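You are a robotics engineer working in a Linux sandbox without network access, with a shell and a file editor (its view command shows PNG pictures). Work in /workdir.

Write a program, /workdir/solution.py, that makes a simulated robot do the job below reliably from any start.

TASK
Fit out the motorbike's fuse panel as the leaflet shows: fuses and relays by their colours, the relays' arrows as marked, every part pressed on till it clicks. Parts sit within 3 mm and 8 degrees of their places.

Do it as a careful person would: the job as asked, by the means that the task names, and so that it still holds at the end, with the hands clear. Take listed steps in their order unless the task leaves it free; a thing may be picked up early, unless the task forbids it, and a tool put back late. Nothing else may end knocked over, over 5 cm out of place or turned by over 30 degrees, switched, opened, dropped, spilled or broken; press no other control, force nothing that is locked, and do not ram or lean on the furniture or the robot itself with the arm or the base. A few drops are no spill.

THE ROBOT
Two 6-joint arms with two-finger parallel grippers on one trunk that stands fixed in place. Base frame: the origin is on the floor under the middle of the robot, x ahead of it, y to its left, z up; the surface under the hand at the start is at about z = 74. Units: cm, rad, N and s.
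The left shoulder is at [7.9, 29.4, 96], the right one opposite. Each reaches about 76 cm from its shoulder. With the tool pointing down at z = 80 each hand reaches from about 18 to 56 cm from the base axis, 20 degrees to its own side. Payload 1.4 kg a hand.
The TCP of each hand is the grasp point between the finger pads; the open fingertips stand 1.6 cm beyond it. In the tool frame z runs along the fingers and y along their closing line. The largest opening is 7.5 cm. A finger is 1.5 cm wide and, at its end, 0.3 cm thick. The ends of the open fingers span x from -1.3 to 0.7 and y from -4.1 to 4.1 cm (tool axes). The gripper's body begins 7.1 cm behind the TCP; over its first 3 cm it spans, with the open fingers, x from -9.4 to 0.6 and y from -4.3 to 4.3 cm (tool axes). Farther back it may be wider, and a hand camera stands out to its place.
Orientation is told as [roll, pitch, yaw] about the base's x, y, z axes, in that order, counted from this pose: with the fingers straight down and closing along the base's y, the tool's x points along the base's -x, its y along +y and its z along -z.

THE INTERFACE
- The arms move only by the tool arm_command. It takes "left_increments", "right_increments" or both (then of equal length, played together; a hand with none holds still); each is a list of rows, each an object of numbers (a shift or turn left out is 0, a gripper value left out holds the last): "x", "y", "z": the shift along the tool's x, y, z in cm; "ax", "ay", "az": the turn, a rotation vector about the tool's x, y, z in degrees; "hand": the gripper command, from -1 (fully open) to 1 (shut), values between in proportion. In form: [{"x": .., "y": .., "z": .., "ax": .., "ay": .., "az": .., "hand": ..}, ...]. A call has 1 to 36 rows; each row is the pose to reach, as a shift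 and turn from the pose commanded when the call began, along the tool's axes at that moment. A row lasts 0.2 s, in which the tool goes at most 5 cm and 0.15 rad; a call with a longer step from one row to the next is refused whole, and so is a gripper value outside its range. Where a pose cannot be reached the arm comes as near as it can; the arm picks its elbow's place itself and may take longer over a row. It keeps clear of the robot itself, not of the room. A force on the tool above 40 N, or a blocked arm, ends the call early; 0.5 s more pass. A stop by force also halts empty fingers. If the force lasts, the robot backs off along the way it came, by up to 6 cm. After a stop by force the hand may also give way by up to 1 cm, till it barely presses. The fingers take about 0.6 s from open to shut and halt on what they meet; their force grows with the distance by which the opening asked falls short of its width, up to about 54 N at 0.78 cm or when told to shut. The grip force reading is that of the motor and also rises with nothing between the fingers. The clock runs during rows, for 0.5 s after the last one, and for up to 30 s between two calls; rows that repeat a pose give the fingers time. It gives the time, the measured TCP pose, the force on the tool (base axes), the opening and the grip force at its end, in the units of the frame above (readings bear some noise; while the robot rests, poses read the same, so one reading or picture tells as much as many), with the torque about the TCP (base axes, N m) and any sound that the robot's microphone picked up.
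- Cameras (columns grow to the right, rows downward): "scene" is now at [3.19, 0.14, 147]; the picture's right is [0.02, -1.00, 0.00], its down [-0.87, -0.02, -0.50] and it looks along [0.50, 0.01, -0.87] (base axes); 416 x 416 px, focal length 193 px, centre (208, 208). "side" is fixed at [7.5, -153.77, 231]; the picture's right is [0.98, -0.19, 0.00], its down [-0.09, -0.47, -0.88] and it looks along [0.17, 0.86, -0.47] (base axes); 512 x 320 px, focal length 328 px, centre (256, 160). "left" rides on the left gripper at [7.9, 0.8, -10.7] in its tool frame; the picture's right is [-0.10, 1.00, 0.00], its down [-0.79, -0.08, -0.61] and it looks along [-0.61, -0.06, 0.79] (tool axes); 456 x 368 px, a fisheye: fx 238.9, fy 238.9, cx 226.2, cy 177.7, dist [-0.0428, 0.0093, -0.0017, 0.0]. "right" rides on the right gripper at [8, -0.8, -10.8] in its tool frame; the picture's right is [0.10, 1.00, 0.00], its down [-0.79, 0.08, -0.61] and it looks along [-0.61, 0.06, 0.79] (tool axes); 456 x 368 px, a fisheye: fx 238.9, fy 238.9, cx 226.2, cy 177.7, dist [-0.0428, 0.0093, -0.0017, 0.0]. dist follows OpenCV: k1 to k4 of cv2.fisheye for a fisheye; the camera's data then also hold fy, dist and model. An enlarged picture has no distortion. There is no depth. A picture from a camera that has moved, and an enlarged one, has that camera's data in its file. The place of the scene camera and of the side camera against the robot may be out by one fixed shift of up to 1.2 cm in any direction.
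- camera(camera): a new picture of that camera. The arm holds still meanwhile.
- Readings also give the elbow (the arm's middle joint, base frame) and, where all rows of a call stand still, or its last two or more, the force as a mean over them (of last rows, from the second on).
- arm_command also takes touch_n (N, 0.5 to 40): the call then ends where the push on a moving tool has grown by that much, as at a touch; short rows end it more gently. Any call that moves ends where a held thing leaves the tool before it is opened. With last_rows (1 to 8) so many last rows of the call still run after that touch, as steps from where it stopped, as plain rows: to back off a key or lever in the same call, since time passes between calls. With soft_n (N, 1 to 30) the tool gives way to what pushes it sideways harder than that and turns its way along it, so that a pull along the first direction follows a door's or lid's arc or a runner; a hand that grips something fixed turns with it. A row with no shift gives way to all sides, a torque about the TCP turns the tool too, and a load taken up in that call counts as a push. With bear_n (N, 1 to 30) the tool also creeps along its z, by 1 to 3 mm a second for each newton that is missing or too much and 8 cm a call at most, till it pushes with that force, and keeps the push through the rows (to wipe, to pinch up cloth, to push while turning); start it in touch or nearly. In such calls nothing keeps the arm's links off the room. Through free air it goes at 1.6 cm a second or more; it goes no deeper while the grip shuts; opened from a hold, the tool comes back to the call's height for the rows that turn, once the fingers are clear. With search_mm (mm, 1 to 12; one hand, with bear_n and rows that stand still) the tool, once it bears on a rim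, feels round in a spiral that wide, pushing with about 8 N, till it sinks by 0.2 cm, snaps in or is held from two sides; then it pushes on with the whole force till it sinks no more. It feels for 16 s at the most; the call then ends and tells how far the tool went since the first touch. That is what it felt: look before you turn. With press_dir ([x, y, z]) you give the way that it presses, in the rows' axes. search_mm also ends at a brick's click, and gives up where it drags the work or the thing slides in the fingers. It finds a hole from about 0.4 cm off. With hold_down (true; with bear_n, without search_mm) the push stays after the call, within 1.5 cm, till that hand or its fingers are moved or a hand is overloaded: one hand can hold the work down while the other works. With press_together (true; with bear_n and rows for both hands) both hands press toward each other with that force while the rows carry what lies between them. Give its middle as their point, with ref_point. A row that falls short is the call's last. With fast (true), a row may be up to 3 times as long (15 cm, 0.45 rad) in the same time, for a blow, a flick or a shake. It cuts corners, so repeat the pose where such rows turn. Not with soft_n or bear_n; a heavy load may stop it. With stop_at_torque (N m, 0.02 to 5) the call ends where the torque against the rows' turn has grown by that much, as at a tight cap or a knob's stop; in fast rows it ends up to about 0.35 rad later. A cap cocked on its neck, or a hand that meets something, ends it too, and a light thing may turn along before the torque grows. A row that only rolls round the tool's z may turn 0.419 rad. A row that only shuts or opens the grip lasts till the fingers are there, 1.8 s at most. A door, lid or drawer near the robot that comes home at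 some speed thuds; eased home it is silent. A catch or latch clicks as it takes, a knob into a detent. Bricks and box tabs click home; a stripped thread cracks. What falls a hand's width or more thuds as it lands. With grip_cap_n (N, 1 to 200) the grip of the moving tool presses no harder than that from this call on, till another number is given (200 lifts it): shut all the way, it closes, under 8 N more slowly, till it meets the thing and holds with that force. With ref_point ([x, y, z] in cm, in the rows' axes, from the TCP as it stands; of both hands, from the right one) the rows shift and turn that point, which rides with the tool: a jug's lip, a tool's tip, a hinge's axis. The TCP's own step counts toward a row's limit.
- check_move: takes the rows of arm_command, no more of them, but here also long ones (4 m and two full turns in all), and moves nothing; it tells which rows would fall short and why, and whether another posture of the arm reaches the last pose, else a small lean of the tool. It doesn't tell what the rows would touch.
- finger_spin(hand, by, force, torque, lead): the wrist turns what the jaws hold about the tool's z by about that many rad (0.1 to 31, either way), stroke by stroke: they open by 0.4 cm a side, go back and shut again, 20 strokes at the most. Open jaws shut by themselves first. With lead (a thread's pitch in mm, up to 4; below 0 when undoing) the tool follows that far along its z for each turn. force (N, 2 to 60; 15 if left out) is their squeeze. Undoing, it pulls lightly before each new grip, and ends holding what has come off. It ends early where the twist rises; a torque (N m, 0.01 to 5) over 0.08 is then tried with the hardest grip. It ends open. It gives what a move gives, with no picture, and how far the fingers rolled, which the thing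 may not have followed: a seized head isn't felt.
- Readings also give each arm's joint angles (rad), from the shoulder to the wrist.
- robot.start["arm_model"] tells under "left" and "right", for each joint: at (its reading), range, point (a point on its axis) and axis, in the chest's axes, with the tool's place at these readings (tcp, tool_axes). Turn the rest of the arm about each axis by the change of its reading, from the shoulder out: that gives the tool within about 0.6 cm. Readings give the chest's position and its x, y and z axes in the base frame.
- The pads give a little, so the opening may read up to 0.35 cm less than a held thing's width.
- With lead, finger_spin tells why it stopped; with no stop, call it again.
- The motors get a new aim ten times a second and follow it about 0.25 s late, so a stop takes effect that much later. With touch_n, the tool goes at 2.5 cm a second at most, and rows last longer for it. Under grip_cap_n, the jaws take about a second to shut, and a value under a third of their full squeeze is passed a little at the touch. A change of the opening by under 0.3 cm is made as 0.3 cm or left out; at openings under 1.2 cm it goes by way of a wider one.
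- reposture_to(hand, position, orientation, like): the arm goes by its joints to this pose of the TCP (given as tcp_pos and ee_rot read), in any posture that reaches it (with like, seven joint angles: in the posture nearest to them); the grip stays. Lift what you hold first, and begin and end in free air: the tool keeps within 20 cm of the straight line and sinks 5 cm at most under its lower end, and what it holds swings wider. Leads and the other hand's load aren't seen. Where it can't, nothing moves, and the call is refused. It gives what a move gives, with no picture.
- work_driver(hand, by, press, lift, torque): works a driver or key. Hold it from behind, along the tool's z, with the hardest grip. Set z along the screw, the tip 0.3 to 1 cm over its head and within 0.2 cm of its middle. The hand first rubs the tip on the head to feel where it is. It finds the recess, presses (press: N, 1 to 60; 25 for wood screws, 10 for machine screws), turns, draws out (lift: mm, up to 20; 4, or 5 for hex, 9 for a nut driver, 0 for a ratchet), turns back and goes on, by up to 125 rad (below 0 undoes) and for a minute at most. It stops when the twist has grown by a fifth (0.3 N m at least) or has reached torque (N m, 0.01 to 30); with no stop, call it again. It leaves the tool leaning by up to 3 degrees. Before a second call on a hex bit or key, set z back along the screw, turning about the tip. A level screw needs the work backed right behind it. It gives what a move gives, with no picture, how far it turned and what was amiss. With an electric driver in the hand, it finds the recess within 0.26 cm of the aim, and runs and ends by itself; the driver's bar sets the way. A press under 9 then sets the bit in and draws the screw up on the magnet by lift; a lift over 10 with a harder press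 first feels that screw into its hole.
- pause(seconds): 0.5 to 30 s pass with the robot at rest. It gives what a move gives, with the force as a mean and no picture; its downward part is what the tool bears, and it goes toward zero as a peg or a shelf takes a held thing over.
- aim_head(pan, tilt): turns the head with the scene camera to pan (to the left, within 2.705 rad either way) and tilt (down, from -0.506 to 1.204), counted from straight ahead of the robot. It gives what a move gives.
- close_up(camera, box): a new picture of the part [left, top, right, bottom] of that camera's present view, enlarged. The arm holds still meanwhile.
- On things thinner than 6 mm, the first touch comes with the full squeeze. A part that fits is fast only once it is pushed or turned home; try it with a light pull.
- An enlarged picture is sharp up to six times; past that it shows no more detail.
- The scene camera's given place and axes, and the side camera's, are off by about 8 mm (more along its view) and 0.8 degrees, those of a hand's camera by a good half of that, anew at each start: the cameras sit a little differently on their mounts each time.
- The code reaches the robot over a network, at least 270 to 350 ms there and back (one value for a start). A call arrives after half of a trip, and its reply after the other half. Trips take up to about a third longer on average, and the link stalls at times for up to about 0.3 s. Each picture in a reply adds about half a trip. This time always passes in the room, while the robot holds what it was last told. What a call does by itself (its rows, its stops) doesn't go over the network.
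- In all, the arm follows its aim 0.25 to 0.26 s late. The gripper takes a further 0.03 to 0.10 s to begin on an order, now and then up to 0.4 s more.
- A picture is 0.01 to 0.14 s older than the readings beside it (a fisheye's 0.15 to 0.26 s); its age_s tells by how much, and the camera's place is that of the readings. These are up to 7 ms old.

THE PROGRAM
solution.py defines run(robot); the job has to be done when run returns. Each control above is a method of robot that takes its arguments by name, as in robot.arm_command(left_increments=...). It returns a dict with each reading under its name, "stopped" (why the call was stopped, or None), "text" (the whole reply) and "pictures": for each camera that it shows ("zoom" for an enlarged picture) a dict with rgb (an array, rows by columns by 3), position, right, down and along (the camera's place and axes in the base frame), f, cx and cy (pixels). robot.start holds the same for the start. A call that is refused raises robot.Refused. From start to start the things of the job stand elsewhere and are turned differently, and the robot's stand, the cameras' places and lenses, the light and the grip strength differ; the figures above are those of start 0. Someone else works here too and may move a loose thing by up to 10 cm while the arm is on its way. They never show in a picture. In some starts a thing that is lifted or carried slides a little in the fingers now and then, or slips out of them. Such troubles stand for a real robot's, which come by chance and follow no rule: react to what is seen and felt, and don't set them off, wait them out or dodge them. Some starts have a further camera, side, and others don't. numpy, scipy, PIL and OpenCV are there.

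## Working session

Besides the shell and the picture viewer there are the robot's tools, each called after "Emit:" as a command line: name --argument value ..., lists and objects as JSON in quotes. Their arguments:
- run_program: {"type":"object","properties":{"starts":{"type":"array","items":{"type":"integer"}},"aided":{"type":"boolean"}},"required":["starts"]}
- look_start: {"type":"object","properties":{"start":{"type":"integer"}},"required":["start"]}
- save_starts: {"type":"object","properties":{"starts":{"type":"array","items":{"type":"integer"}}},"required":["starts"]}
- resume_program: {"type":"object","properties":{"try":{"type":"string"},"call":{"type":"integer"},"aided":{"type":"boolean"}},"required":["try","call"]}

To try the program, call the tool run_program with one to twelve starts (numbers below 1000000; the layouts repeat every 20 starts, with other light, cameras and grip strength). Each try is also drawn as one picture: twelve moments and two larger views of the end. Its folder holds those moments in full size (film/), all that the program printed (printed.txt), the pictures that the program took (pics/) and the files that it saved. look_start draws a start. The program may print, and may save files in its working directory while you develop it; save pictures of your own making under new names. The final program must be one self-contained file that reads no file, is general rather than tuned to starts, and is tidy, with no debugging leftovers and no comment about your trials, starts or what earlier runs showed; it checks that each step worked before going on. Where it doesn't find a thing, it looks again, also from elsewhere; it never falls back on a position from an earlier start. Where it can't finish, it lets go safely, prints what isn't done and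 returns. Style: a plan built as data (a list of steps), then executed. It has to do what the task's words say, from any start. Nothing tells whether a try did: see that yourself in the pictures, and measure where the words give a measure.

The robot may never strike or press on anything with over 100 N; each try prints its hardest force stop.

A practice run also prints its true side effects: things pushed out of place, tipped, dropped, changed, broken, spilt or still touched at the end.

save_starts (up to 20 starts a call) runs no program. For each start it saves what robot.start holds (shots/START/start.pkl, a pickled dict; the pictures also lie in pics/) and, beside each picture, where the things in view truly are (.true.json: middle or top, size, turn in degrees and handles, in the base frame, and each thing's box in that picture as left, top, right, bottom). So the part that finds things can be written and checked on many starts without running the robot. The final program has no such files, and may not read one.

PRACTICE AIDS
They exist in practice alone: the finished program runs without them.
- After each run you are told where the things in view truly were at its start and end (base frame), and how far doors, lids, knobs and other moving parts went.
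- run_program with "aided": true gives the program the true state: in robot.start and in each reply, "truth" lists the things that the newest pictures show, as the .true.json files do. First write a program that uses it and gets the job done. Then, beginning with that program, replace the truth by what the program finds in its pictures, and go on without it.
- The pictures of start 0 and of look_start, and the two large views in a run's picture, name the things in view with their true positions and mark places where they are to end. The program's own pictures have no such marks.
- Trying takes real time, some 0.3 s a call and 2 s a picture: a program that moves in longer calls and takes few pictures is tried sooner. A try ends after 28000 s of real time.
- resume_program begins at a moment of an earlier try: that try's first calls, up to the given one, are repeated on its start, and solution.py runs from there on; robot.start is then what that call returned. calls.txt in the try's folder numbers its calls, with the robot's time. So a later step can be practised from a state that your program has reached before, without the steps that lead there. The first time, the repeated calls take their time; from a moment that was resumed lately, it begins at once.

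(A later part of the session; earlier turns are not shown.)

```bash
cd /workdir && ls && wc -l src/* && cat src/h_survey.py
```

```text
__pycache__
build.py
cover0.txt
dev.py
e1.py
ed.py
hooks.py
kin.py
lastpics.py
lg.sh
lib.py
mont.py
mv.py
offline.py
p_fric.py
p_fric2.py
picks.py
pics
picsat.py
presses.py
runs
shots
solution.py
src
src_031
src_039
start0
sumrun.py
t_all.py
t_cal.py
t_cal2.py
t_can.py
t_can2.py
t_can3.py
t_fing.py
t_fing2.py
t_flip.py
t_flip2.py
t_fuse.py
t_panel.py
t_parts.py
t_plan.py
t_real.py
t_seen.py
t_survey.py
t_two.py
t_why.py
t_z.py
truth.py
vis.py
x_cal.py
x_fric.py
x_order.py
x_phys.py
x_press.py
x_res.py
x_see.py
x_spike.py
x_t.py
x_tip.py
x_wrist.py
    96 src/a_geom.py
   113 src/b_shape.py
   280 src/c_vision.py
   114 src/d_models.py
   277 src/e_arm.py
   189 src/f_parts.py
   146 src/g_bench.py
   285 src/h_survey.py
   258 src/i_plan.py
   388 src/j_skills.py
    26 src/k_run.py
  2172 total
# ---------------------------------------------------------------- finding the loose things

WORK_AREA = level(SQUARE * (26, 37) + (-1, 7), 0)
LOOKALIKES = {'white relay': ['flasher can'], 'flasher can': ['white relay']}
UPRIGHT = spread((1.5, 1.5, 0.25), (0.5, 0.5, 8))


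def greenness(view):
    """How much each pixel has the table's colour."""
    green = chroma(view.rgb) @ HUE[PAINT['green']]
    u = view.project(level(np.mgrid[-22:14, -24:30].reshape(2, -1).T, 0)).round().astype(int)
    x, y = u[((u >= 0) & (u < view.size)).all(1)].T
    return smooth(green / max(np.percentile(green[y, x], 75) if len(x) else 0, 0.02), 0.3, 0.75)


def find_leaflet(view):
    """The leaflet's pose, by the line along which its white foot meets the table."""
    light = view.rgb.mean(2) / np.median(view.rgb)
    green = greenness(view)
    cues = view.but(rgb=np.dstack([green, (1 - green) * smooth(light, 0.9, 1.3)]).astype(np.float32))
    poses = (shift(np.arange(9, 30, 0.15)[:, None, None] * EX) @ turn(EZ, np.arange(-30, 30, 0.7))).reshape(-1, 4, 4)
    along = np.arange(-32, 32.5, 0.5)
    table, paper = (cues.sample(view.project(apply(poses, along[:, None] * EY + 0.4 * way))) for way in (-EX, EZ))
    foot = (table[..., 0] - table[..., 1]).clip(0) * paper[..., 1]
    best = foot.sum(1).argmax()
    sums = np.convolve(foot[best], np.ones(int(4 * LEAFLET.high[1])), 'same')
    log('leaflet', sums.max(), deg(poses[best]), along[sums.argmax()])  # dbg
    return poses[best] @ shift(along[sums.argmax()] * EY)


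def first_hits(view, u, things):
    """The point on some things that each pixel shows, and its paint."""
    eye, rays = view.camera[:3, 3], view.ray(u) @ view.camera[:3, :3].T
    depth, paint = np.full(len(u), 200.0), np.zeros(len(u), int)
    for shape, T in things:
        far, solid, _ = shape.cast(apply(inv(T), eye), rays @ T[:3, :3])
        depth, paint = np.minimum(depth, far), np.where(far < depth, shape.paint[solid], paint)
    return eye + rays * depth[:, None], paint


def unexplained(view, paint):
    """A view of how much each pixel looks like a paint where no known thing would."""
    c, light = chroma(view.rgb), view.rgb.mean(2) / np.median(view.rgb.mean(2))
    grid = np.mgrid[:view.size[1]:2, :view.size[0]:2][::-1].transpose(1, 2, 0)
    known = first_hits(view, grid.reshape(-1, 2), view.screens[2:])[1].reshape(grid.shape[:2])

    def showing(*paints):
        return cv2.resize(cv2.dilate(np.isin(known, paints).astype(np.uint8), np.ones((3, 3))), view.size.tolist())

    if paint in VIVID:
        cue = smooth(c @ HUE[paint], 0.08, 0.18) * ((c @ HUE[VIVID].T).argmax(2) == VIVID.index(paint))
        cue *= 1 - showing(paint, PAINT['hidden'])
    else:
        green, table = greenness(view), np.zeros(light.shape, np.uint8)
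        surely = cv2.erode((green > 0.9).astype(np.uint8), np.ones((9, 9)))
        outline = cv2.convexHull(cv2.findNonZero(surely)) if surely.any() else view.size * (SQUARE > 0)
        cv2.fillConvexPoly(table, outline, 1)
        cue = table * (1 - green) * (1 - smooth(norm(c, axis=2), 0.06, 0.12)) * smooth(light, 0.3, 1.3)
        cue *= np.where(showing(PAINT['dark']), smooth(light, 0.9, 1.3), 1)
        cue *= 1 - showing(*(PAINT[name] for name in ('white', 'grey', 'metal', 'hidden')))
    cv2.imwrite('/tmp/cue%d.png' % paint, 255 * cue) if VERBOSE else 0  # dbg
    return view.but(rgb=np.dstack([cue] * 3).astype(np.float32))


def likely_places(cues, shape, count):
    """The points at which the strongest patches of a shape's size would lie."""
    size = min(shape.span, 3) * cues.f / cues.camera[2, 3] / 2.5
    blob = cv2.GaussianBlur(cues.rgb[..., 0], (0, 0), size)
    y, x = np.nonzero((blob == cv2.dilate(blob, np.ones((int(3 * size) | 1,) * 2))) & (blob > 0.04))
    X = first_hits(cues, np.c_[x, y][np.argsort(-blob[y, x])], cues.screens)[0]
    sight = X - cues.camera[:3, 3]
    X += sight / sight[:, 2:] * (shape.high - shape.low).min() / 2
    return X[(X[:, 2] < 8) & (np.abs(X[:, :2] - (-1, 9)) < (28, 40)).all(1)][:count]


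class Surveyor(Bench):
    """Keeps track of the fixtures and the parts with the head camera, and with the hands' where that fails."""

    def screened(self, view, arm=None, but=None):
        """A view of the head or of an arm, with all known things but a part as its screens."""
        arms = self.other(arm).things() + arm.things()[:2] if arm else self.arms[0].things() + self.arms[1].things()
        return view.but(screens=self.things(but=but) + arms)

    def find_fixtures(self, view):
        self.fixtures['leaflet'] = LEAFLET, find_leaflet(view)
        for name, (shape, around, radius) in FIXTURES.items():
            old = self.fixtures.pop(name, None)
            clear = self.screened(view)
            if not old or recognise(clear, shape, [(0, old[1])], spread(0.1, 0.5))[0] < 0.35:
                middle, turns = shift((*around, 0)), turn(EZ, np.arange(-45, 46, 3))
                guesses = candidates(clear, shape, middle @ turns, radius, 4, 4 * shape.span + 30)
                score, T = recognise(clear, shape, guesses + [(0, middle)], UPRIGHT)
                log('fixture', name, score, deg(T))  # dbg
                old = (shape, shift(-T[2, 3] * EZ) @ T) if score > 0.2 else old
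            if old:
                self.fixtures[name] = old

    def sunk(self, part, poses):
        """How far a part at some poses reaches into the fixed things."""
        points = apply(poses, np.vstack([part.corners, (part.corners + part.shape.middle) / 2]))
        return -clearance(points, np.zeros(points.shape[-2]), self.ground + list(self.fixtures.values()), 0.1)

    def match(self, view, part, guesses, doubt):
        """The best score and pose of a part from some candidates, each drawn toward the camera out of fixed things."""
        found = []
        for guess in guesses:
            score, T = recognise(view, part.shape, [guess], doubt)
            poses = shift(np.arange(0, 6, 0.2)[:, None] * unit(view.camera[:3, 3] - apply(T, part.shape.middle))) @ T
            depth = self.sunk(part, poses)
            if depth[0] > 0.6:
                score, T = recognise(view, part.shape, [(0, poses[np.argmax(depth < 0.2)])], doubt / 10)
            found.append((score, T))
        return max(found, key=lambda f: f[0])

    def spot(self, view, part, least, arm=None):
        """Search a view for a part, believe a match that scores more than the least, and give the score to beat.

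        A place counts for less if it is on top of the panel, or if the part has been looked for there in vain.
        """
        view, doubt = self.screened(view, arm, part), spread(0.6, 10, shift(part.shape.middle))
        cues = unexplained(view, part.shape.paint[0])
        for X in likely_places(cues, part.shape, 5):
            guesses = candidates(view, part.shape, part.lying(X, range(0, 360, 18)), 0.5 + part.shape.span / 2, 3, 40)
            score, T = self.match(view, part, guesses, doubt)
            cover = cues.patches(part.shape, T)[0].mean() if score else 0
            doubts = [X[2] > TOP] + [norm(X - place) < 2.5 for place in part.missed_at]
            score *= smooth(cover, 0, 0.4) * 0.6 ** sum(doubts)
            log('  place', part.name, X, score, cover, T[:3, 2]) if VERBOSE and score > .05 else 0  # dbg
            if score > least:
                least, part.belief = score, Belief(T, doubt)
        log('spot', part.name, least, part.middle if part.belief else None)  # dbg
        return least

    def survey(self, wanted=None):
        """Bring what is known of the loose things up to date with the head camera."""
        self.park(*self.arms)
        view = self.overview(WORK_AREA)
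        self.find_fixtures(view)
        loose = [part for part in self.parts.values() if not part.seated and not part.hand]
        for part in [part for part in loose if part.belief]:
            doubt = spread(0.25, 2, shift(part.shape.middle))
            if recognise(self.screened(view, but=part), part.shape, [(0, part.pose)], doubt)[0] <= 0.3:
                part.belief = None
        loose.sort(key=lambda part: (part.shape.paint[0] not in VIVID, part.round, -part.shape.span))
        for least, part in itertools.product((0.5, 0.12), loose):
            if not part.belief:
                self.spot(view, part, 0.12 if part is wanted else least)
        show('survey', view, *self.things()[3:], gains=self.gains)  # dbg

    def stand(self, X, arms, toward=EZ, distances=(17, 22, 28), but=None, beside=None):
        """Bring one of the arms to where its camera sees a point, from about one of the given directions.

        The other arm is parked, unless the view is taken beside it.
        """
        turns = aimed(*(self.rng.uniform(lo, hi, 2500) for lo, hi in ((-150, 150), (0, 85), (-180, 180))))
        options, others = [], beside.things() if beside else []
        for arm, distance in itertools.product(arms, distances):
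            poses = arm.standpoints(X, distance, turns)
            q, margin = arm.reach(poses)
            eyes = (poses @ arm.eye)[:, :3, 3]
            astray = norm(unit(eyes - X)[:, None] - unit(toward).reshape(-1, 3), axis=2).min(1)
            cost = (6 * astray ** 2 + shortfall(margin, 0.08, 0.4) + distance / 7 + 0.25 * np.abs(q - arm.q).max(1)
                    + 0.6 * poses[:, 2, 2] + norm(X[:2] - arm.base[:2, 3]) / 15)
            i = np.argsort(cost)[:min(300, np.isfinite(cost).sum())]
            cost[i] += shortfall(arm.room(q[i], self.things() + others), 2.0, 3.0)
            cost[i] += 4 * blocked(X, unit(eyes[i] - X), distance, self.things(but=but) + others)
            options += [(cost[k], arm, poses[k]) for k in i if np.isfinite(cost[k])]
        if not options:
            raise Trouble('no hand can get a view')
        _, arm, T = min(options, key=lambda option: option[0])
        if not beside:
            self.park(self.other(arm))
        self.go(arm, T)
        self.link.call('pause', seconds=0.5)
        return arm

    def locate(self, part):
        """Find a part with the head camera, or else with the hands' cameras from above and behind what may hide it."""
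        self.survey(part)
        best = 1.0 if part.belief else 0.15
        for x, y in ((8, 14), (8, -12), (-16, -8), (-4, 0), (-12, 18), (-10, 36)):
            if best > 0.45:
                return
            X = np.array([x, y, 0.0]) + self.rng.uniform(-2, 2, 3) * (1, 1, 0)
            arm = self.stand(X, self.arms, EZ + 0.15 * EX, (32, 38))
            view = arm.view(X, 15)
            best = self.spot(view, part, best, arm)
            show('search', view, *self.things()[3:])  # dbg
        if not part.belief:
            raise Trouble(f'the {part.name} is nowhere to be seen')

    def examine(self, part):
        """Look closely at a part and at what is near it, from two or three sides, to learn how they lie."""
        X = part.middle
        arm = self.stand(X, self.arms, but=part)
        views = [arm.view(X, part.shape.span + 2, self.things(arm, part)[2:])]
        score, T = self.identify(views[0], part, X, 1.8, 0.6)
        show('examine', views[0], (part.shape, T))  # dbg
        for rival in [self.parts[name] for name in LOOKALIKES.get(part.name, ())]:
            if score < 0.7 and not rival.seated:
                other, S = self.identify(views[0].but(screens=self.things(arm, part, rival)[2:]), rival, X, 1.8, 0.6)
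                if other > max(score, 0.4):
                    score, rival.belief = 0, Belief(S, spread(0.6, 5))
        if score > 0.2:
            part.belief, part.arrow = Belief(T, spread(0.6, 5)), None if part.arrow is None else np.zeros(4)
            part.read_arrow(views[0])
            self.examine_neighbours(arm, part)
            score = self.confirm(arm, part, views)
        if score < max(0.45 - 0.03 * len(part.missed_at), 0.3):
            self.lose(part)

    @staticmethod
    def lose(part):
        part.missed_at.append(part.middle)
        part.belief = None
        raise Trouble(f'the {part.name} is not where it was seen')

    def confirm(self, arm, part, views):
        """Take views from other sides till they agree on how a part lies, and tell how well they do."""
        guesses, top = [(part.pose, views[0])], part.pose[:3, 2]
        side = top if not part.arrow_known and abs(top[2]) < 0.8 else (part.middle - views[0].camera[:3, 3]) * (1, 1, 0)
        for sides in (unit(side), np.outer((1, -1), np.cross(EZ, unit(side)))):
            self.stand(part.middle, [arm], sides + 1.2 * EZ, but=part)
            views.append(arm.view(part.middle, part.shape.span + 1.5, self.things(arm, part)[2:]))
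            guesses.append((self.identify(views[-1], part, part.middle, 1.0, 0.6)[1], views[-1]))
            trials = [consensus([own] + [view for view in views if view is not own], part.shape, T @ over)
                      for T, own in guesses for over in part.flips]
            trials = [(score * smooth(-self.sunk(part, belief.T), -1.0, -0.4), length, belief)
                      for score, length, belief in trials]
            score, _, part.belief = max(trials, key=lambda trial: (trial[0] - 0.3) * trial[1])
            part.arrow = None if part.arrow is None else np.zeros(4)
            for view in views:
                part.read_arrow(view)
            log('confirm', part.name, np.array([t[0] for t in trials]), part.middle, part.pose[:3, 2]); show('confirm', views[-1], (part.shape, part.pose))  # dbg
            if score > 0.55:
                break
        return score

    def identify(self, view, part, X, radius, enough):
        """The score and pose of a part near a point: lying in one of its ways or, if none fits enough, leaning."""
        doubt = spread(0.8, 11, shift(part.shape.middle))
        best = self.match(view, part, candidates(view, part.shape, part.lying(X, range(0, 360, 12)), radius, 8), doubt)
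        log('identify', part.name, best[0], best[1][:3, 2])  # dbg
        if best[0] < enough:
            leaning = part.lying(X, [0], pose(Rotation.random(1200, np.random.default_rng(3)).as_matrix()))
            other = self.match(view, part, candidates(view, part.shape, leaning, radius, 12), doubt)
            log('  leaning', other[0], other[1][:3, 2])  # dbg
            best = other if other[0] > best[0] + 0.03 else best
        score, T = best
        sight, lowest = apply(T, part.shape.middle) - view.camera[:3, 3], apply(T, part.corners)[:, 2].min()
        return score, shift(-sight * lowest / sight[2] * (lowest < 0.45)) @ T

    def examine_neighbours(self, arm, part):
        X, reach = part.middle[None], [part.shape.span + 5]
        stands = [name for name in FIXTURES if name in self.fixtures
                  and self.fixtures[name][0].gap(apply(inv(self.fixtures[name][1]), X), reach) < reach]
        parts = [p for p in self.parts.values() if p.belief and not p.seated and p is not part
                 and p.shape.gap(apply(inv(p.pose), X), reach) < reach]
        if stands or parts:
            view = arm.view(part.middle, reach[0] + 4)
            for other in parts:
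                clear = view.but(screens=view.screens + self.things(arm, other)[2:])
                score, T = self.identify(clear, other, other.middle, 1.2, 0.4)
                other.belief = Belief(T, spread(0.6, 5)) if score > 0.25 else other.belief
            for name in stands:
                shape, T = self.fixtures.pop(name)
                fit = best_fit(self.screened(view, arm), shape, T, spread((0.4, 0.4, 0.03), (0.1, 0.1, 1.5)), 0.6)
                log('stand', name, fit.score, deg(inv(T) @ fit.T))  # dbg
                self.fixtures[name] = shape, fit.T if fit.score > 0.35 else T
            show('neighbours', view, *self.things()[3:])  # dbg

    def look(self, arm, part, radius, doubt=0.12):
        """Check with a hand's camera that a part lies where it is believed to, and refine that belief."""
        view = arm.view(part.middle, part.shape.span + radius + 0.4, self.things(arm, part)[2:])
        prior = part.belief.moved(more=spread(doubt, 0.6, shift(part.shape.middle)))
        belief, fit = prior.after(view, part.shape, radius, 0.04)
        log('look', part.name, fit.score, int(fit.length), agreement(view, part.shape, fit.T), apply(belief.T, part.shape.middle), deg(inv(part.belief.T) @ belief.T)); show('look', view, (part.shape, fit.T))  # dbg
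        if fit.length < 120:
            return
        if fit.score * agreement(view, part.shape, fit.T) < 0.2:
            self.lose(part)
        part.belief = belief
        part.read_arrow(view)
```

```bash
cd /workdir && cat src/d_models.py src/f_parts.py
```

```text
# ---------------------------------------------------------------- the panel, the parts and the gripper

PLATE, TOP = 0.82, 3.64
RELAY_Y = {'white': 7.03, 'blue': 0.41}
FUSE_Y = {'yellow': 0.64, 'green': 3.04, 'red': 5.44, 'blue': 7.84}
FLASHER_AT, IGNITION_AT, BLOCK_AT = (3.61, -6.39, TOP), (-3.6, -6.41, TOP), (-3.605, 4.235, TOP)
BLOCK_HEIGHT = 0.806


def panel_shape():
    solids = [prism(SQUARE * (7.77, 11.7), 0, PLATE, 'dark', weight=0.5),
              prism(SQUARE * (6.45, 9.97), PLATE, TOP, 'dark', weight=0.3),
              prism(SQUARE * (1.385, 5.106), 0, BLOCK_HEIGHT, 'grey', BLOCK_AT),
              box((9.0, -8.8, 0.8), (2.2, 3.2, 1.6), 'white', weight=0),
              box((8.9, -4.7, 0.8), (1.3, 5.0, 1.6), 'dark', weight=0),
              box((7.7, -2.2, 1.1), (2.5, 1.5, 2.2), 'dark', weight=0)]
    solids += [prism(circle(0.55, 6), PLATE, PLATE + 0.4, 'dark', (x, y, 0), weight=0) for x, y in SQUARE * (6.9, 10.8)]
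    for colour, y in RELAY_Y.items():
        solids += collar(SQUARE * 1.753, SQUARE * 1.466, 1.25, colour, (3.6, y, TOP))
        solids.append(prism([(0.63, 0), (1.55, -0.58), (1.55, 0.58)], 0, 0.01, 'white', (0, y, TOP)))
    solids += collar(circle(1.84, 20), circle(1.64, 20), 1.36, 'grey', FLASHER_AT)
    solids += collar(SQUARE * (0.944, 1.642), SQUARE * (0.694, 1.369), 1.25, 'red', IGNITION_AT)
    for colour, y in FUSE_Y.items():
        solids.append(box((-1.366, y, TOP), (0.72, 1.62, 0.02), colour))
        solids.append(box((BLOCK_AT[0], y, TOP + BLOCK_HEIGHT), (1.74, 0.38, 0.01), 'black'))
    return Shape(solids)


def blade(at, axes, width, length, paint):
    w = width / 2
    outline = [(-w, 0), (-w, 0.13 - length), (0.13 - w, -length), (w - 0.13, -length), (w, 0.13 - length), (w, 0)]
    return prism(outline, -0.04, 0.04, paint, at, axes, weight=0.7)


def relay_shape(colour):
    blades = [((0.85, 0, 0), 'yzx'), ((-0.815, 0, 0), 'xzy'), ((0, 0.85, 0), 'xzy'), ((0, -0.85, 0), 'xzy')]
    return Shape([box((0, 0, 1.65), (2.8, 2.8, 2.7), colour, radius=0.08),
                  box((0, 0, 0.15), (2.86, 2.86, 0.3), 'black'),
                  prism(ARROW, 3.0, 3.01, 'white' if colour == 'blue' else 'black')]
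                 + [blade(at, axes, 0.635, 1.12, 'brass') for at, axes in blades])


def fuse_shape(colour):
    return Shape([box((0, 0, 0.54), (1.85, 0.5, 1.08), colour, radius=0.04),
                  box((0, 0, 1.165), (1.91, 0.54, 0.17), colour, radius=0.03)]
                 + [blade((x, 0, 0), 'xzy', 0.52, 0.65, 'metal') for x in (-0.467, 0.467)])


def flasher_shape():
    rings = [level(circle(r), z) for r, z in ((1.4, 0), (1.5, 0.1), (1.5, 3.3), (1.2, 3.6))]
    return Shape([loft(rings[i], rings[i + 1], 'metal') for i in (1, 0, 2)]
                 + [box((0, 0, 3.6), (0.2, 2.0, 0.02), 'black', weight=2)]
                 + [blade((0, y, 0), 'xzy', 0.63, 1.1, 'brass') for y in (-0.5, 0.5)])


def ignition_shape():
    return Shape([box((0, 0, 1.8), (2.42, 5.6, 3.6), 'red', radius=0.15),
                  box((0, 0, -0.61), (1.22, 2.64, 1.22), 'white', radius=0.08)]
                 + [box((x, 0, 1.86), (0.02, 4.44, 1.83), 'white') for x in (-1.21, 1.21)])


def lid_shape():
    return Shape([box((0, 0, 1.2), (3.45, 10.9, 2.4), 'metal', weight=0.6)]
                 + [box((x, 0, 2.4), (0.9, 3.0, 0.02), 'grey', weight=2) for x in (-1.2, 1.2)])


ARROW = np.array([(-0.85, 0), (0.5, -0.9), (0.5, 0.9)])
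PANEL = panel_shape()
STAND = Shape([box((0, 0, 1.25), (14, 6, 2.5), 'wood')])
LEAFLET = Shape([loft(*(level(SQUARE * (0.25, 21.5) + (0.25 + 0.554 * z, 0), z) for z in (0, 27.4)), 'hidden')])
BOARD = Shape([box((0, 0, 0.6), (20, 18, 1.2), 'wood'), box((0, 0, 3.9), (19, 16.4, 5.4), 'hidden', weight=0)])
FUSE_STAND = Shape([box((0, 0, 1), (4.4, 17, 2), 'wood'), box((0, 0, 2.62), (1.9, 0.54, 1.25), 'orange')])

# What else stands around the panel: its shape, and the middle and radius of the region in which to look for it.
FIXTURES = {'board': (BOARD, (14.5, 36), 8), 'fuse stand': (FUSE_STAND, (-14.3, 11.6), 11),
            'relay stand': (STAND, (0, 18), 11), 'flasher stand': (STAND, (0, -18), 11)}

# A finger's sections along the tool's z: z, x from, x to, and its inner and outer face beyond half the opening.
FINGER = np.array([(1.59, -0.682, 0.526, 0.005, 0.298), (-1.053, -2.956, 0.594, 0.076, 0.726),
                   (-3.94, -5.464, 0.628, 0.258, 1.908), (-6.2, -9.4, 0.65, 0.26, 2.15)])
TIP = FINGER[0, 0]


def fingers_shape(width, play=0.0):
    """The fingers at an opening, or the room that they sweep as each opens by play."""
    solids = []
    for side in (1, -1):
        rings = np.array([[(x, side * (width / 2 + y), z) for x, y in ((a, i), (b, i), (b, o + play), (a, o + play))]
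                          for z, a, b, i, o in FINGER])
        root = rings[2:] + level(SQUARE * (0.2, 0.1 * side) - (0.1, 0), 0.3)
        solids += [loft(*rings[k:k + 2], 'dark', radius=0.04) for k in (0, 1)] + [loft(*root, 'hidden', weight=0)]
    return Shape(solids)


def finger_section(z):
    return (np.interp(-z, -FINGER[:, 0], FINGER[:, k]) for k in range(1, 5))


def hand_balls(width, play=0.0, spare=0.0):
    """Rows of x, y, z and radius that stand for the gripper: points on its fingers and balls in its body."""
    levels = TIP - np.array([0, 0.25, 0.5, 0.8, 1.1, 1.5, 2, 2.6, 3.3, 4, 4.7, 5.4, 6.5, 7.6])
    points = [(x, side * (width / 2 + y), z, 0) for z, a, b, inner, outer in zip(levels, *finger_section(levels))
              for side in (1, -1) for y, count in ((inner, 2 + (z == TIP)), (outer + play, 3 + (z < -1)))
              for x in np.linspace(a, b, count)]
    return np.vstack([points, WRIST_BALLS + (0, 0, 0, spare)])


WRIST = Shape([box((-4.35, 0, -8.5), (10.3, 10, 4), 'hidden'), box((9.1, 0, -12.3), (3.2, 4.6, 3.2), 'hidden'),
               prism(circle(3.2, 8), -20, -10, 'hidden', (-4.4, 0, 0)), box((3.5, 0, -13.5), (10, 3, 2), 'hidden')])
WRIST_BALLS = np.array([*itertools.product(np.linspace(-8.5, -0.2, 4), (-4, -1.3, 1.3, 4), (-7.5, -9.6), [1.2])]
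                       + [(-4.4, 0, z, 3.4) for z in (-12.5, -16.6)] + [(x, 0, -13.5, 1.5) for x in (1, 3.5, 6)]
                       + [(9.1, y, -12.3, 1.9) for y in (-0.9, 0.9)])


# ---------------------------------------------------------------- the parts and the ways to hold them

def sides(yaw, width, breadth, height):
    """A pair of a part's side faces: their middle frame, their width apart and size, points on them, and a cost."""
    points = np.array(list(itertools.product(np.linspace(-0.5, 0.5, 13), [0], np.linspace(-0.5, 0.5, 13))))
    size = breadth, height, breadth if breadth > 0.45 else width
    return shift(height / 2 * EZ) @ turn(EZ, yaw), width, size, points * (breadth, 0, height), 0.0


def ends(shape, breadth, height, cost=1.0):
    """A part's top and the tips of its blades, or the end of its plug, as a pair of faces."""
    tips = shape.points[shape.points[:, 2] < shape.low[2] + 0.01]
    points = tips[:, [0, 2, 1]] * (1, 0, 1) if len(tips) > 4 else sides(0, 0, breadth, height)[3]
    frame, width = shift(shape.middle[2] * EZ) @ turn(EX, 90), shape.high[2] - shape.low[2]
    return frame, width, (breadth, height, breadth), points, cost


# An arm, its tool's pose in a part's frame, its opening, and the way to grasp unless the hold is already taken.
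Hold = collections.namedtuple('Hold', 'arm grasp width way')


class Grasps:
    """Poses of the tool in a part's frame, each with its opening and a cost that grows as the hold gets weaker.

    A way to grasp is a row of six: the number of a pair of faces, the lean about the closing line, how deep and how
    far aside the fingers take hold as shares of the faces, and the two angles by which they are askew.
    """

    def __init__(self, *faces):
        self.faces = [(frame @ turn(EZ, flip), *rest) for frame, *rest in faces for flip in (0, 180)]
        ways = np.array(list(itertools.product(range(len(self.faces)), range(-180, 180, 15), (0.35, 0.5, 0.7, 0.92),
                                               np.linspace(-0.48, 0.48, 7), [0], [0])))
        self.firmest = [self.hold(face, ways[ways[:, 0] == k])[1].max() for k, face in enumerate(self.faces)]
        self.ways = ways[np.isfinite(self.at(ways)[2])]
        self.poses, self.widths, self.costs = self.at(self.ways)

    @staticmethod
    def hold(face, ways):
        """The poses for some ways on one pair of faces, and three measures of each.

        They are how widely the pads bear, how far from the middle, and how far they reach over the faces' edges.
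        """
        frame, width, (breadth, height, reach), points, _ = face
        _, lean, depth, aside, roll, yaw = ways.T
        c, s = np.abs(np.cos(np.radians(lean))), np.abs(np.sin(np.radians(lean)))
        tip = np.c_[aside * (c * breadth + s * height) - FINGER[0, 1:3].mean(), 0 * c,
                    (depth - 0.5) * (c * height + s * reach) - TIP]
        G, inside = aimed(lean=lean) @ turn(EX, roll) @ turn(EZ, yaw) @ shift(tip), np.inf
        for side in (-0.5, 0.5):
            x, _, z = np.moveaxis(apply(inv(G), points + side * width * EY), -1, 0)
            a, b, _, _ = finger_section(z)
            inside = np.minimum(inside, np.min([x - a, b - x, TIP - z, z - TIP + 2.6], 0))
        share = (inside > 0) / np.maximum((inside > 0).sum(1, keepdims=True), 1)
        centre = share @ points
        return frame @ G, (share * norm(points - centre[:, None], axis=2)).sum(1), np.abs(centre[:, 0]), inside.max(1)

    def at(self, ways):
        poses, widths, costs = np.zeros((len(ways), 4, 4)), np.zeros(len(ways)), np.zeros(len(ways))
        for k in np.unique(ways[:, 0]).astype(int):
            i, face = ways[:, 0] == k, self.faces[k]
            poses[i], firm, off, bite = self.hold(face, ways[i])
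            firm /= self.firmest[k]
            widths[i], costs[i] = face[1], face[4] + 0.4 * off - np.log(firm + 1e-6) + 1.5 * shortfall(bite, 0.2, 0.55)
            costs[np.flatnonzero(i)[firm < 0.4]] = np.inf
        return poses, widths, costs + (ways[:, 4:] ** 2).sum(1) / 150

    def by(self, arm, k):
        return Hold(arm, self.poses[k], self.widths[k], self.ways[k])

    def best(self, cost, count):
        """The indices of the cheapest grasps, with few alike among them."""
        kinds = self.ways[:, :2] @ (360, 1)
        order = np.lexsort((cost, kinds))
        rank = np.arange(len(order)) - np.searchsorted(kinds[order], kinds[order])
        order = order[np.argsort(cost[order] + 0.15 * rank)][:count]
        return order[np.isfinite(cost[order])]


class Part:
    """A part with its seat on the panel, and what is believed about its pose.

    The belief is told in the world while the part lies or sits, and in the tool's frame while a hand holds it.
    The entry is how far the part goes down from first meeting its socket.
    """

    def __init__(self, name, shape, paint, seat, entry, twins, rests, grasps):
        self.name, self.shape, self.paint, self.seat, self.entry = name, shape, paint, shift(seat), entry
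        self.twins, self.grasps = turn(EZ, np.arange(twins) * 360 / twins), grasps
        self.rests = np.array([pose(Rotation.align_vectors([-EZ], [down])[0].as_matrix()) for down in rests])
        self.corners = np.unique(shape.points.round(3), axis=0)
        self.belief, self.hand, self.width, self.missed_at, self.attempts = None, None, 0.0, [], []
        self.entered = self.clicked = self.seated = False
        self.handlings = self.layings = self.presses = 0
        self.round, self.clear = name == 'flasher can', name == 'lid'
        self.arrow = np.zeros(4) if twins == 1 else None

    @property
    def pose(self):
        return self.hand.pose @ self.belief.T if self.hand else self.belief.T

    @property
    def middle(self):
        return apply(self.pose, self.shape.middle)

    @property
    def gripped(self):
        return self.hand.width > 0.5 * self.width

    @property
    def hold(self):
        return Hold(self.hand, inv(self.belief.T), self.hand.width, None)

    @property
    def thin(self):
        return self.shape.span < 2

    @property
    def bottom(self):
        return apply(self.pose, self.corners)[:, 2].min()

    @property
    def table(self):
        """The height at which the table seems to be, judged by the part if it lies on it."""
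        return self.bottom * (self.bottom < 0.5)

    @property
    def flips(self):
        """The turns that may be mistaken for none: a fuse on its head shows almost the outline of an upright one."""
        return [np.eye(4), shift(self.shape.high[2] * EZ) @ turn(EX, 180)] if self.thin else [np.eye(4)]

    def opening(self, G):
        """How wide the fingers must be to pass over the part at a grasp."""
        return 2 * np.abs(apply(inv(G), self.corners)[..., 1]).max(-1)

    def before(self, G, gap):
        """The step back from a grasp that leaves a gap between the fingertips and the part."""
        overlap = np.minimum(TIP - apply(inv(G), self.corners)[..., 2].min(-1), 3.2)
        return shift(-(overlap + gap)[..., None] * EZ)

    def lying(self, X, yaws, rests=None):
        """Poses of the part around a point, resting in each of its ways."""
        turns = turn(EZ, np.asarray(yaws))[:, None] @ (self.rests if rests is None else rests)
        return (shift(X) @ turns @ shift(-self.shape.middle)).reshape(-1, 4, 4)

    def read_arrow(self, view):
        """Add what a view shows of a relay's arrow, and turn the belief the way that it most likely points."""
        if self.arrow is None:
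            return
        face = level(np.array(list(itertools.product(np.linspace(-1.15, 1.15, 24), repeat=2))), self.shape.high[2])
        X = apply(self.belief.T, face)
        sight = view.camera[:3, 3] - X
        u = view.project(X)
        seen = ~view.hidden(u, norm(sight, axis=1) - 0.2) & ((u > 0) & (u < view.size)).all(1)
        facing = unit(sight[0]) @ self.belief.T[:3, 2]
        if facing < 0.15 or seen.mean() < 0.4:
            return
        rgb = view.sample(u)[seen, 0]
        mark = rgb[:, 0] * (1 if self.paint == 'blue' else -1)
        turns = turn(EZ, np.arange(4) * 90)
        x, y, _ = np.moveaxis(apply(inv(turns), face[seen]), -1, 0)
        inside = (x < ARROW[1, 0]) & (np.abs(y) < ARROW[2, 1] * (x - ARROW[0, 0]) / (ARROW[1, 0] - ARROW[0, 0]))
        inside = inside - inside.mean(1, keepdims=True)
        match = unit(inside) @ (mark - mark.mean()) / np.hypot(norm(mark - mark.mean()), 3 * len(mark) ** 0.5)
        self.arrow += match * smooth(match.max(), 0.4, 0.7) * seen.mean()
        best = self.arrow.argmax()
        log('arrow', facing, seen.mean(), match, self.arrow)  # dbg
        self.belief, self.arrow = self.belief.moved(right=turns[best]), np.roll(self.arrow, -best)

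    @property
    def arrow_known(self):
        return self.arrow is None or self.arrow[0] - self.arrow[1:].max() > 0.12


def make_parts():
    can, unit_shape = flasher_shape(), ignition_shape()
    relay = Grasps(sides(0, 2.8, 2.8, 3.0), sides(90, 2.8, 2.8, 3.0), ends(relay_shape('blue'), 2.6, 2.6))
    fuse = Grasps(sides(0, 0.5, 1.85, 1.25), sides(90, 1.87, 0.5, 1.25), ends(fuse_shape('blue'), 1.2, 0.6, 1.5))
    parts = [Part(f'{colour} relay', relay_shape(colour), colour, (3.6, y, TOP), 1.25, 1,
                  [EX, EY, -EX, -EY, -EZ, EZ], relay) for colour, y in RELAY_Y.items()]
    parts += [Part(f'{colour} fuse', fuse_shape(colour), colour, (BLOCK_AT[0], y, TOP + BLOCK_HEIGHT), 0.65, 2,
                   [EY, EX, -EZ, EZ], fuse) for colour, y in FUSE_Y.items()]
    parts += [Part('flasher can', can, 'metal', FLASHER_AT, 1.36, 2, [*level(circle(1, 8)[:4], 0), -EZ, EZ],
                   Grasps(*(sides(yaw, 3.0, 0.4, 3.3) for yaw in range(0, 180, 30)), ends(can, 2.2, 2.2))),
              Part('ignition unit', unit_shape, 'red', IGNITION_AT + 1.25 * EZ, 1.22, 2, [EX, EY, -EZ, EZ],
                   Grasps(sides(0, 5.6, 2.4, 3.6), sides(90, 2.42, 5.6, 3.6), ends(unit_shape, 1.2, 2.6))),
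              Part('lid', lid_shape(), 'metal', BLOCK_AT, BLOCK_HEIGHT, 2, [-EZ], Grasps(sides(90, 3.45, 6, 2.4)))]
    return {part.name: part for part in parts}
```

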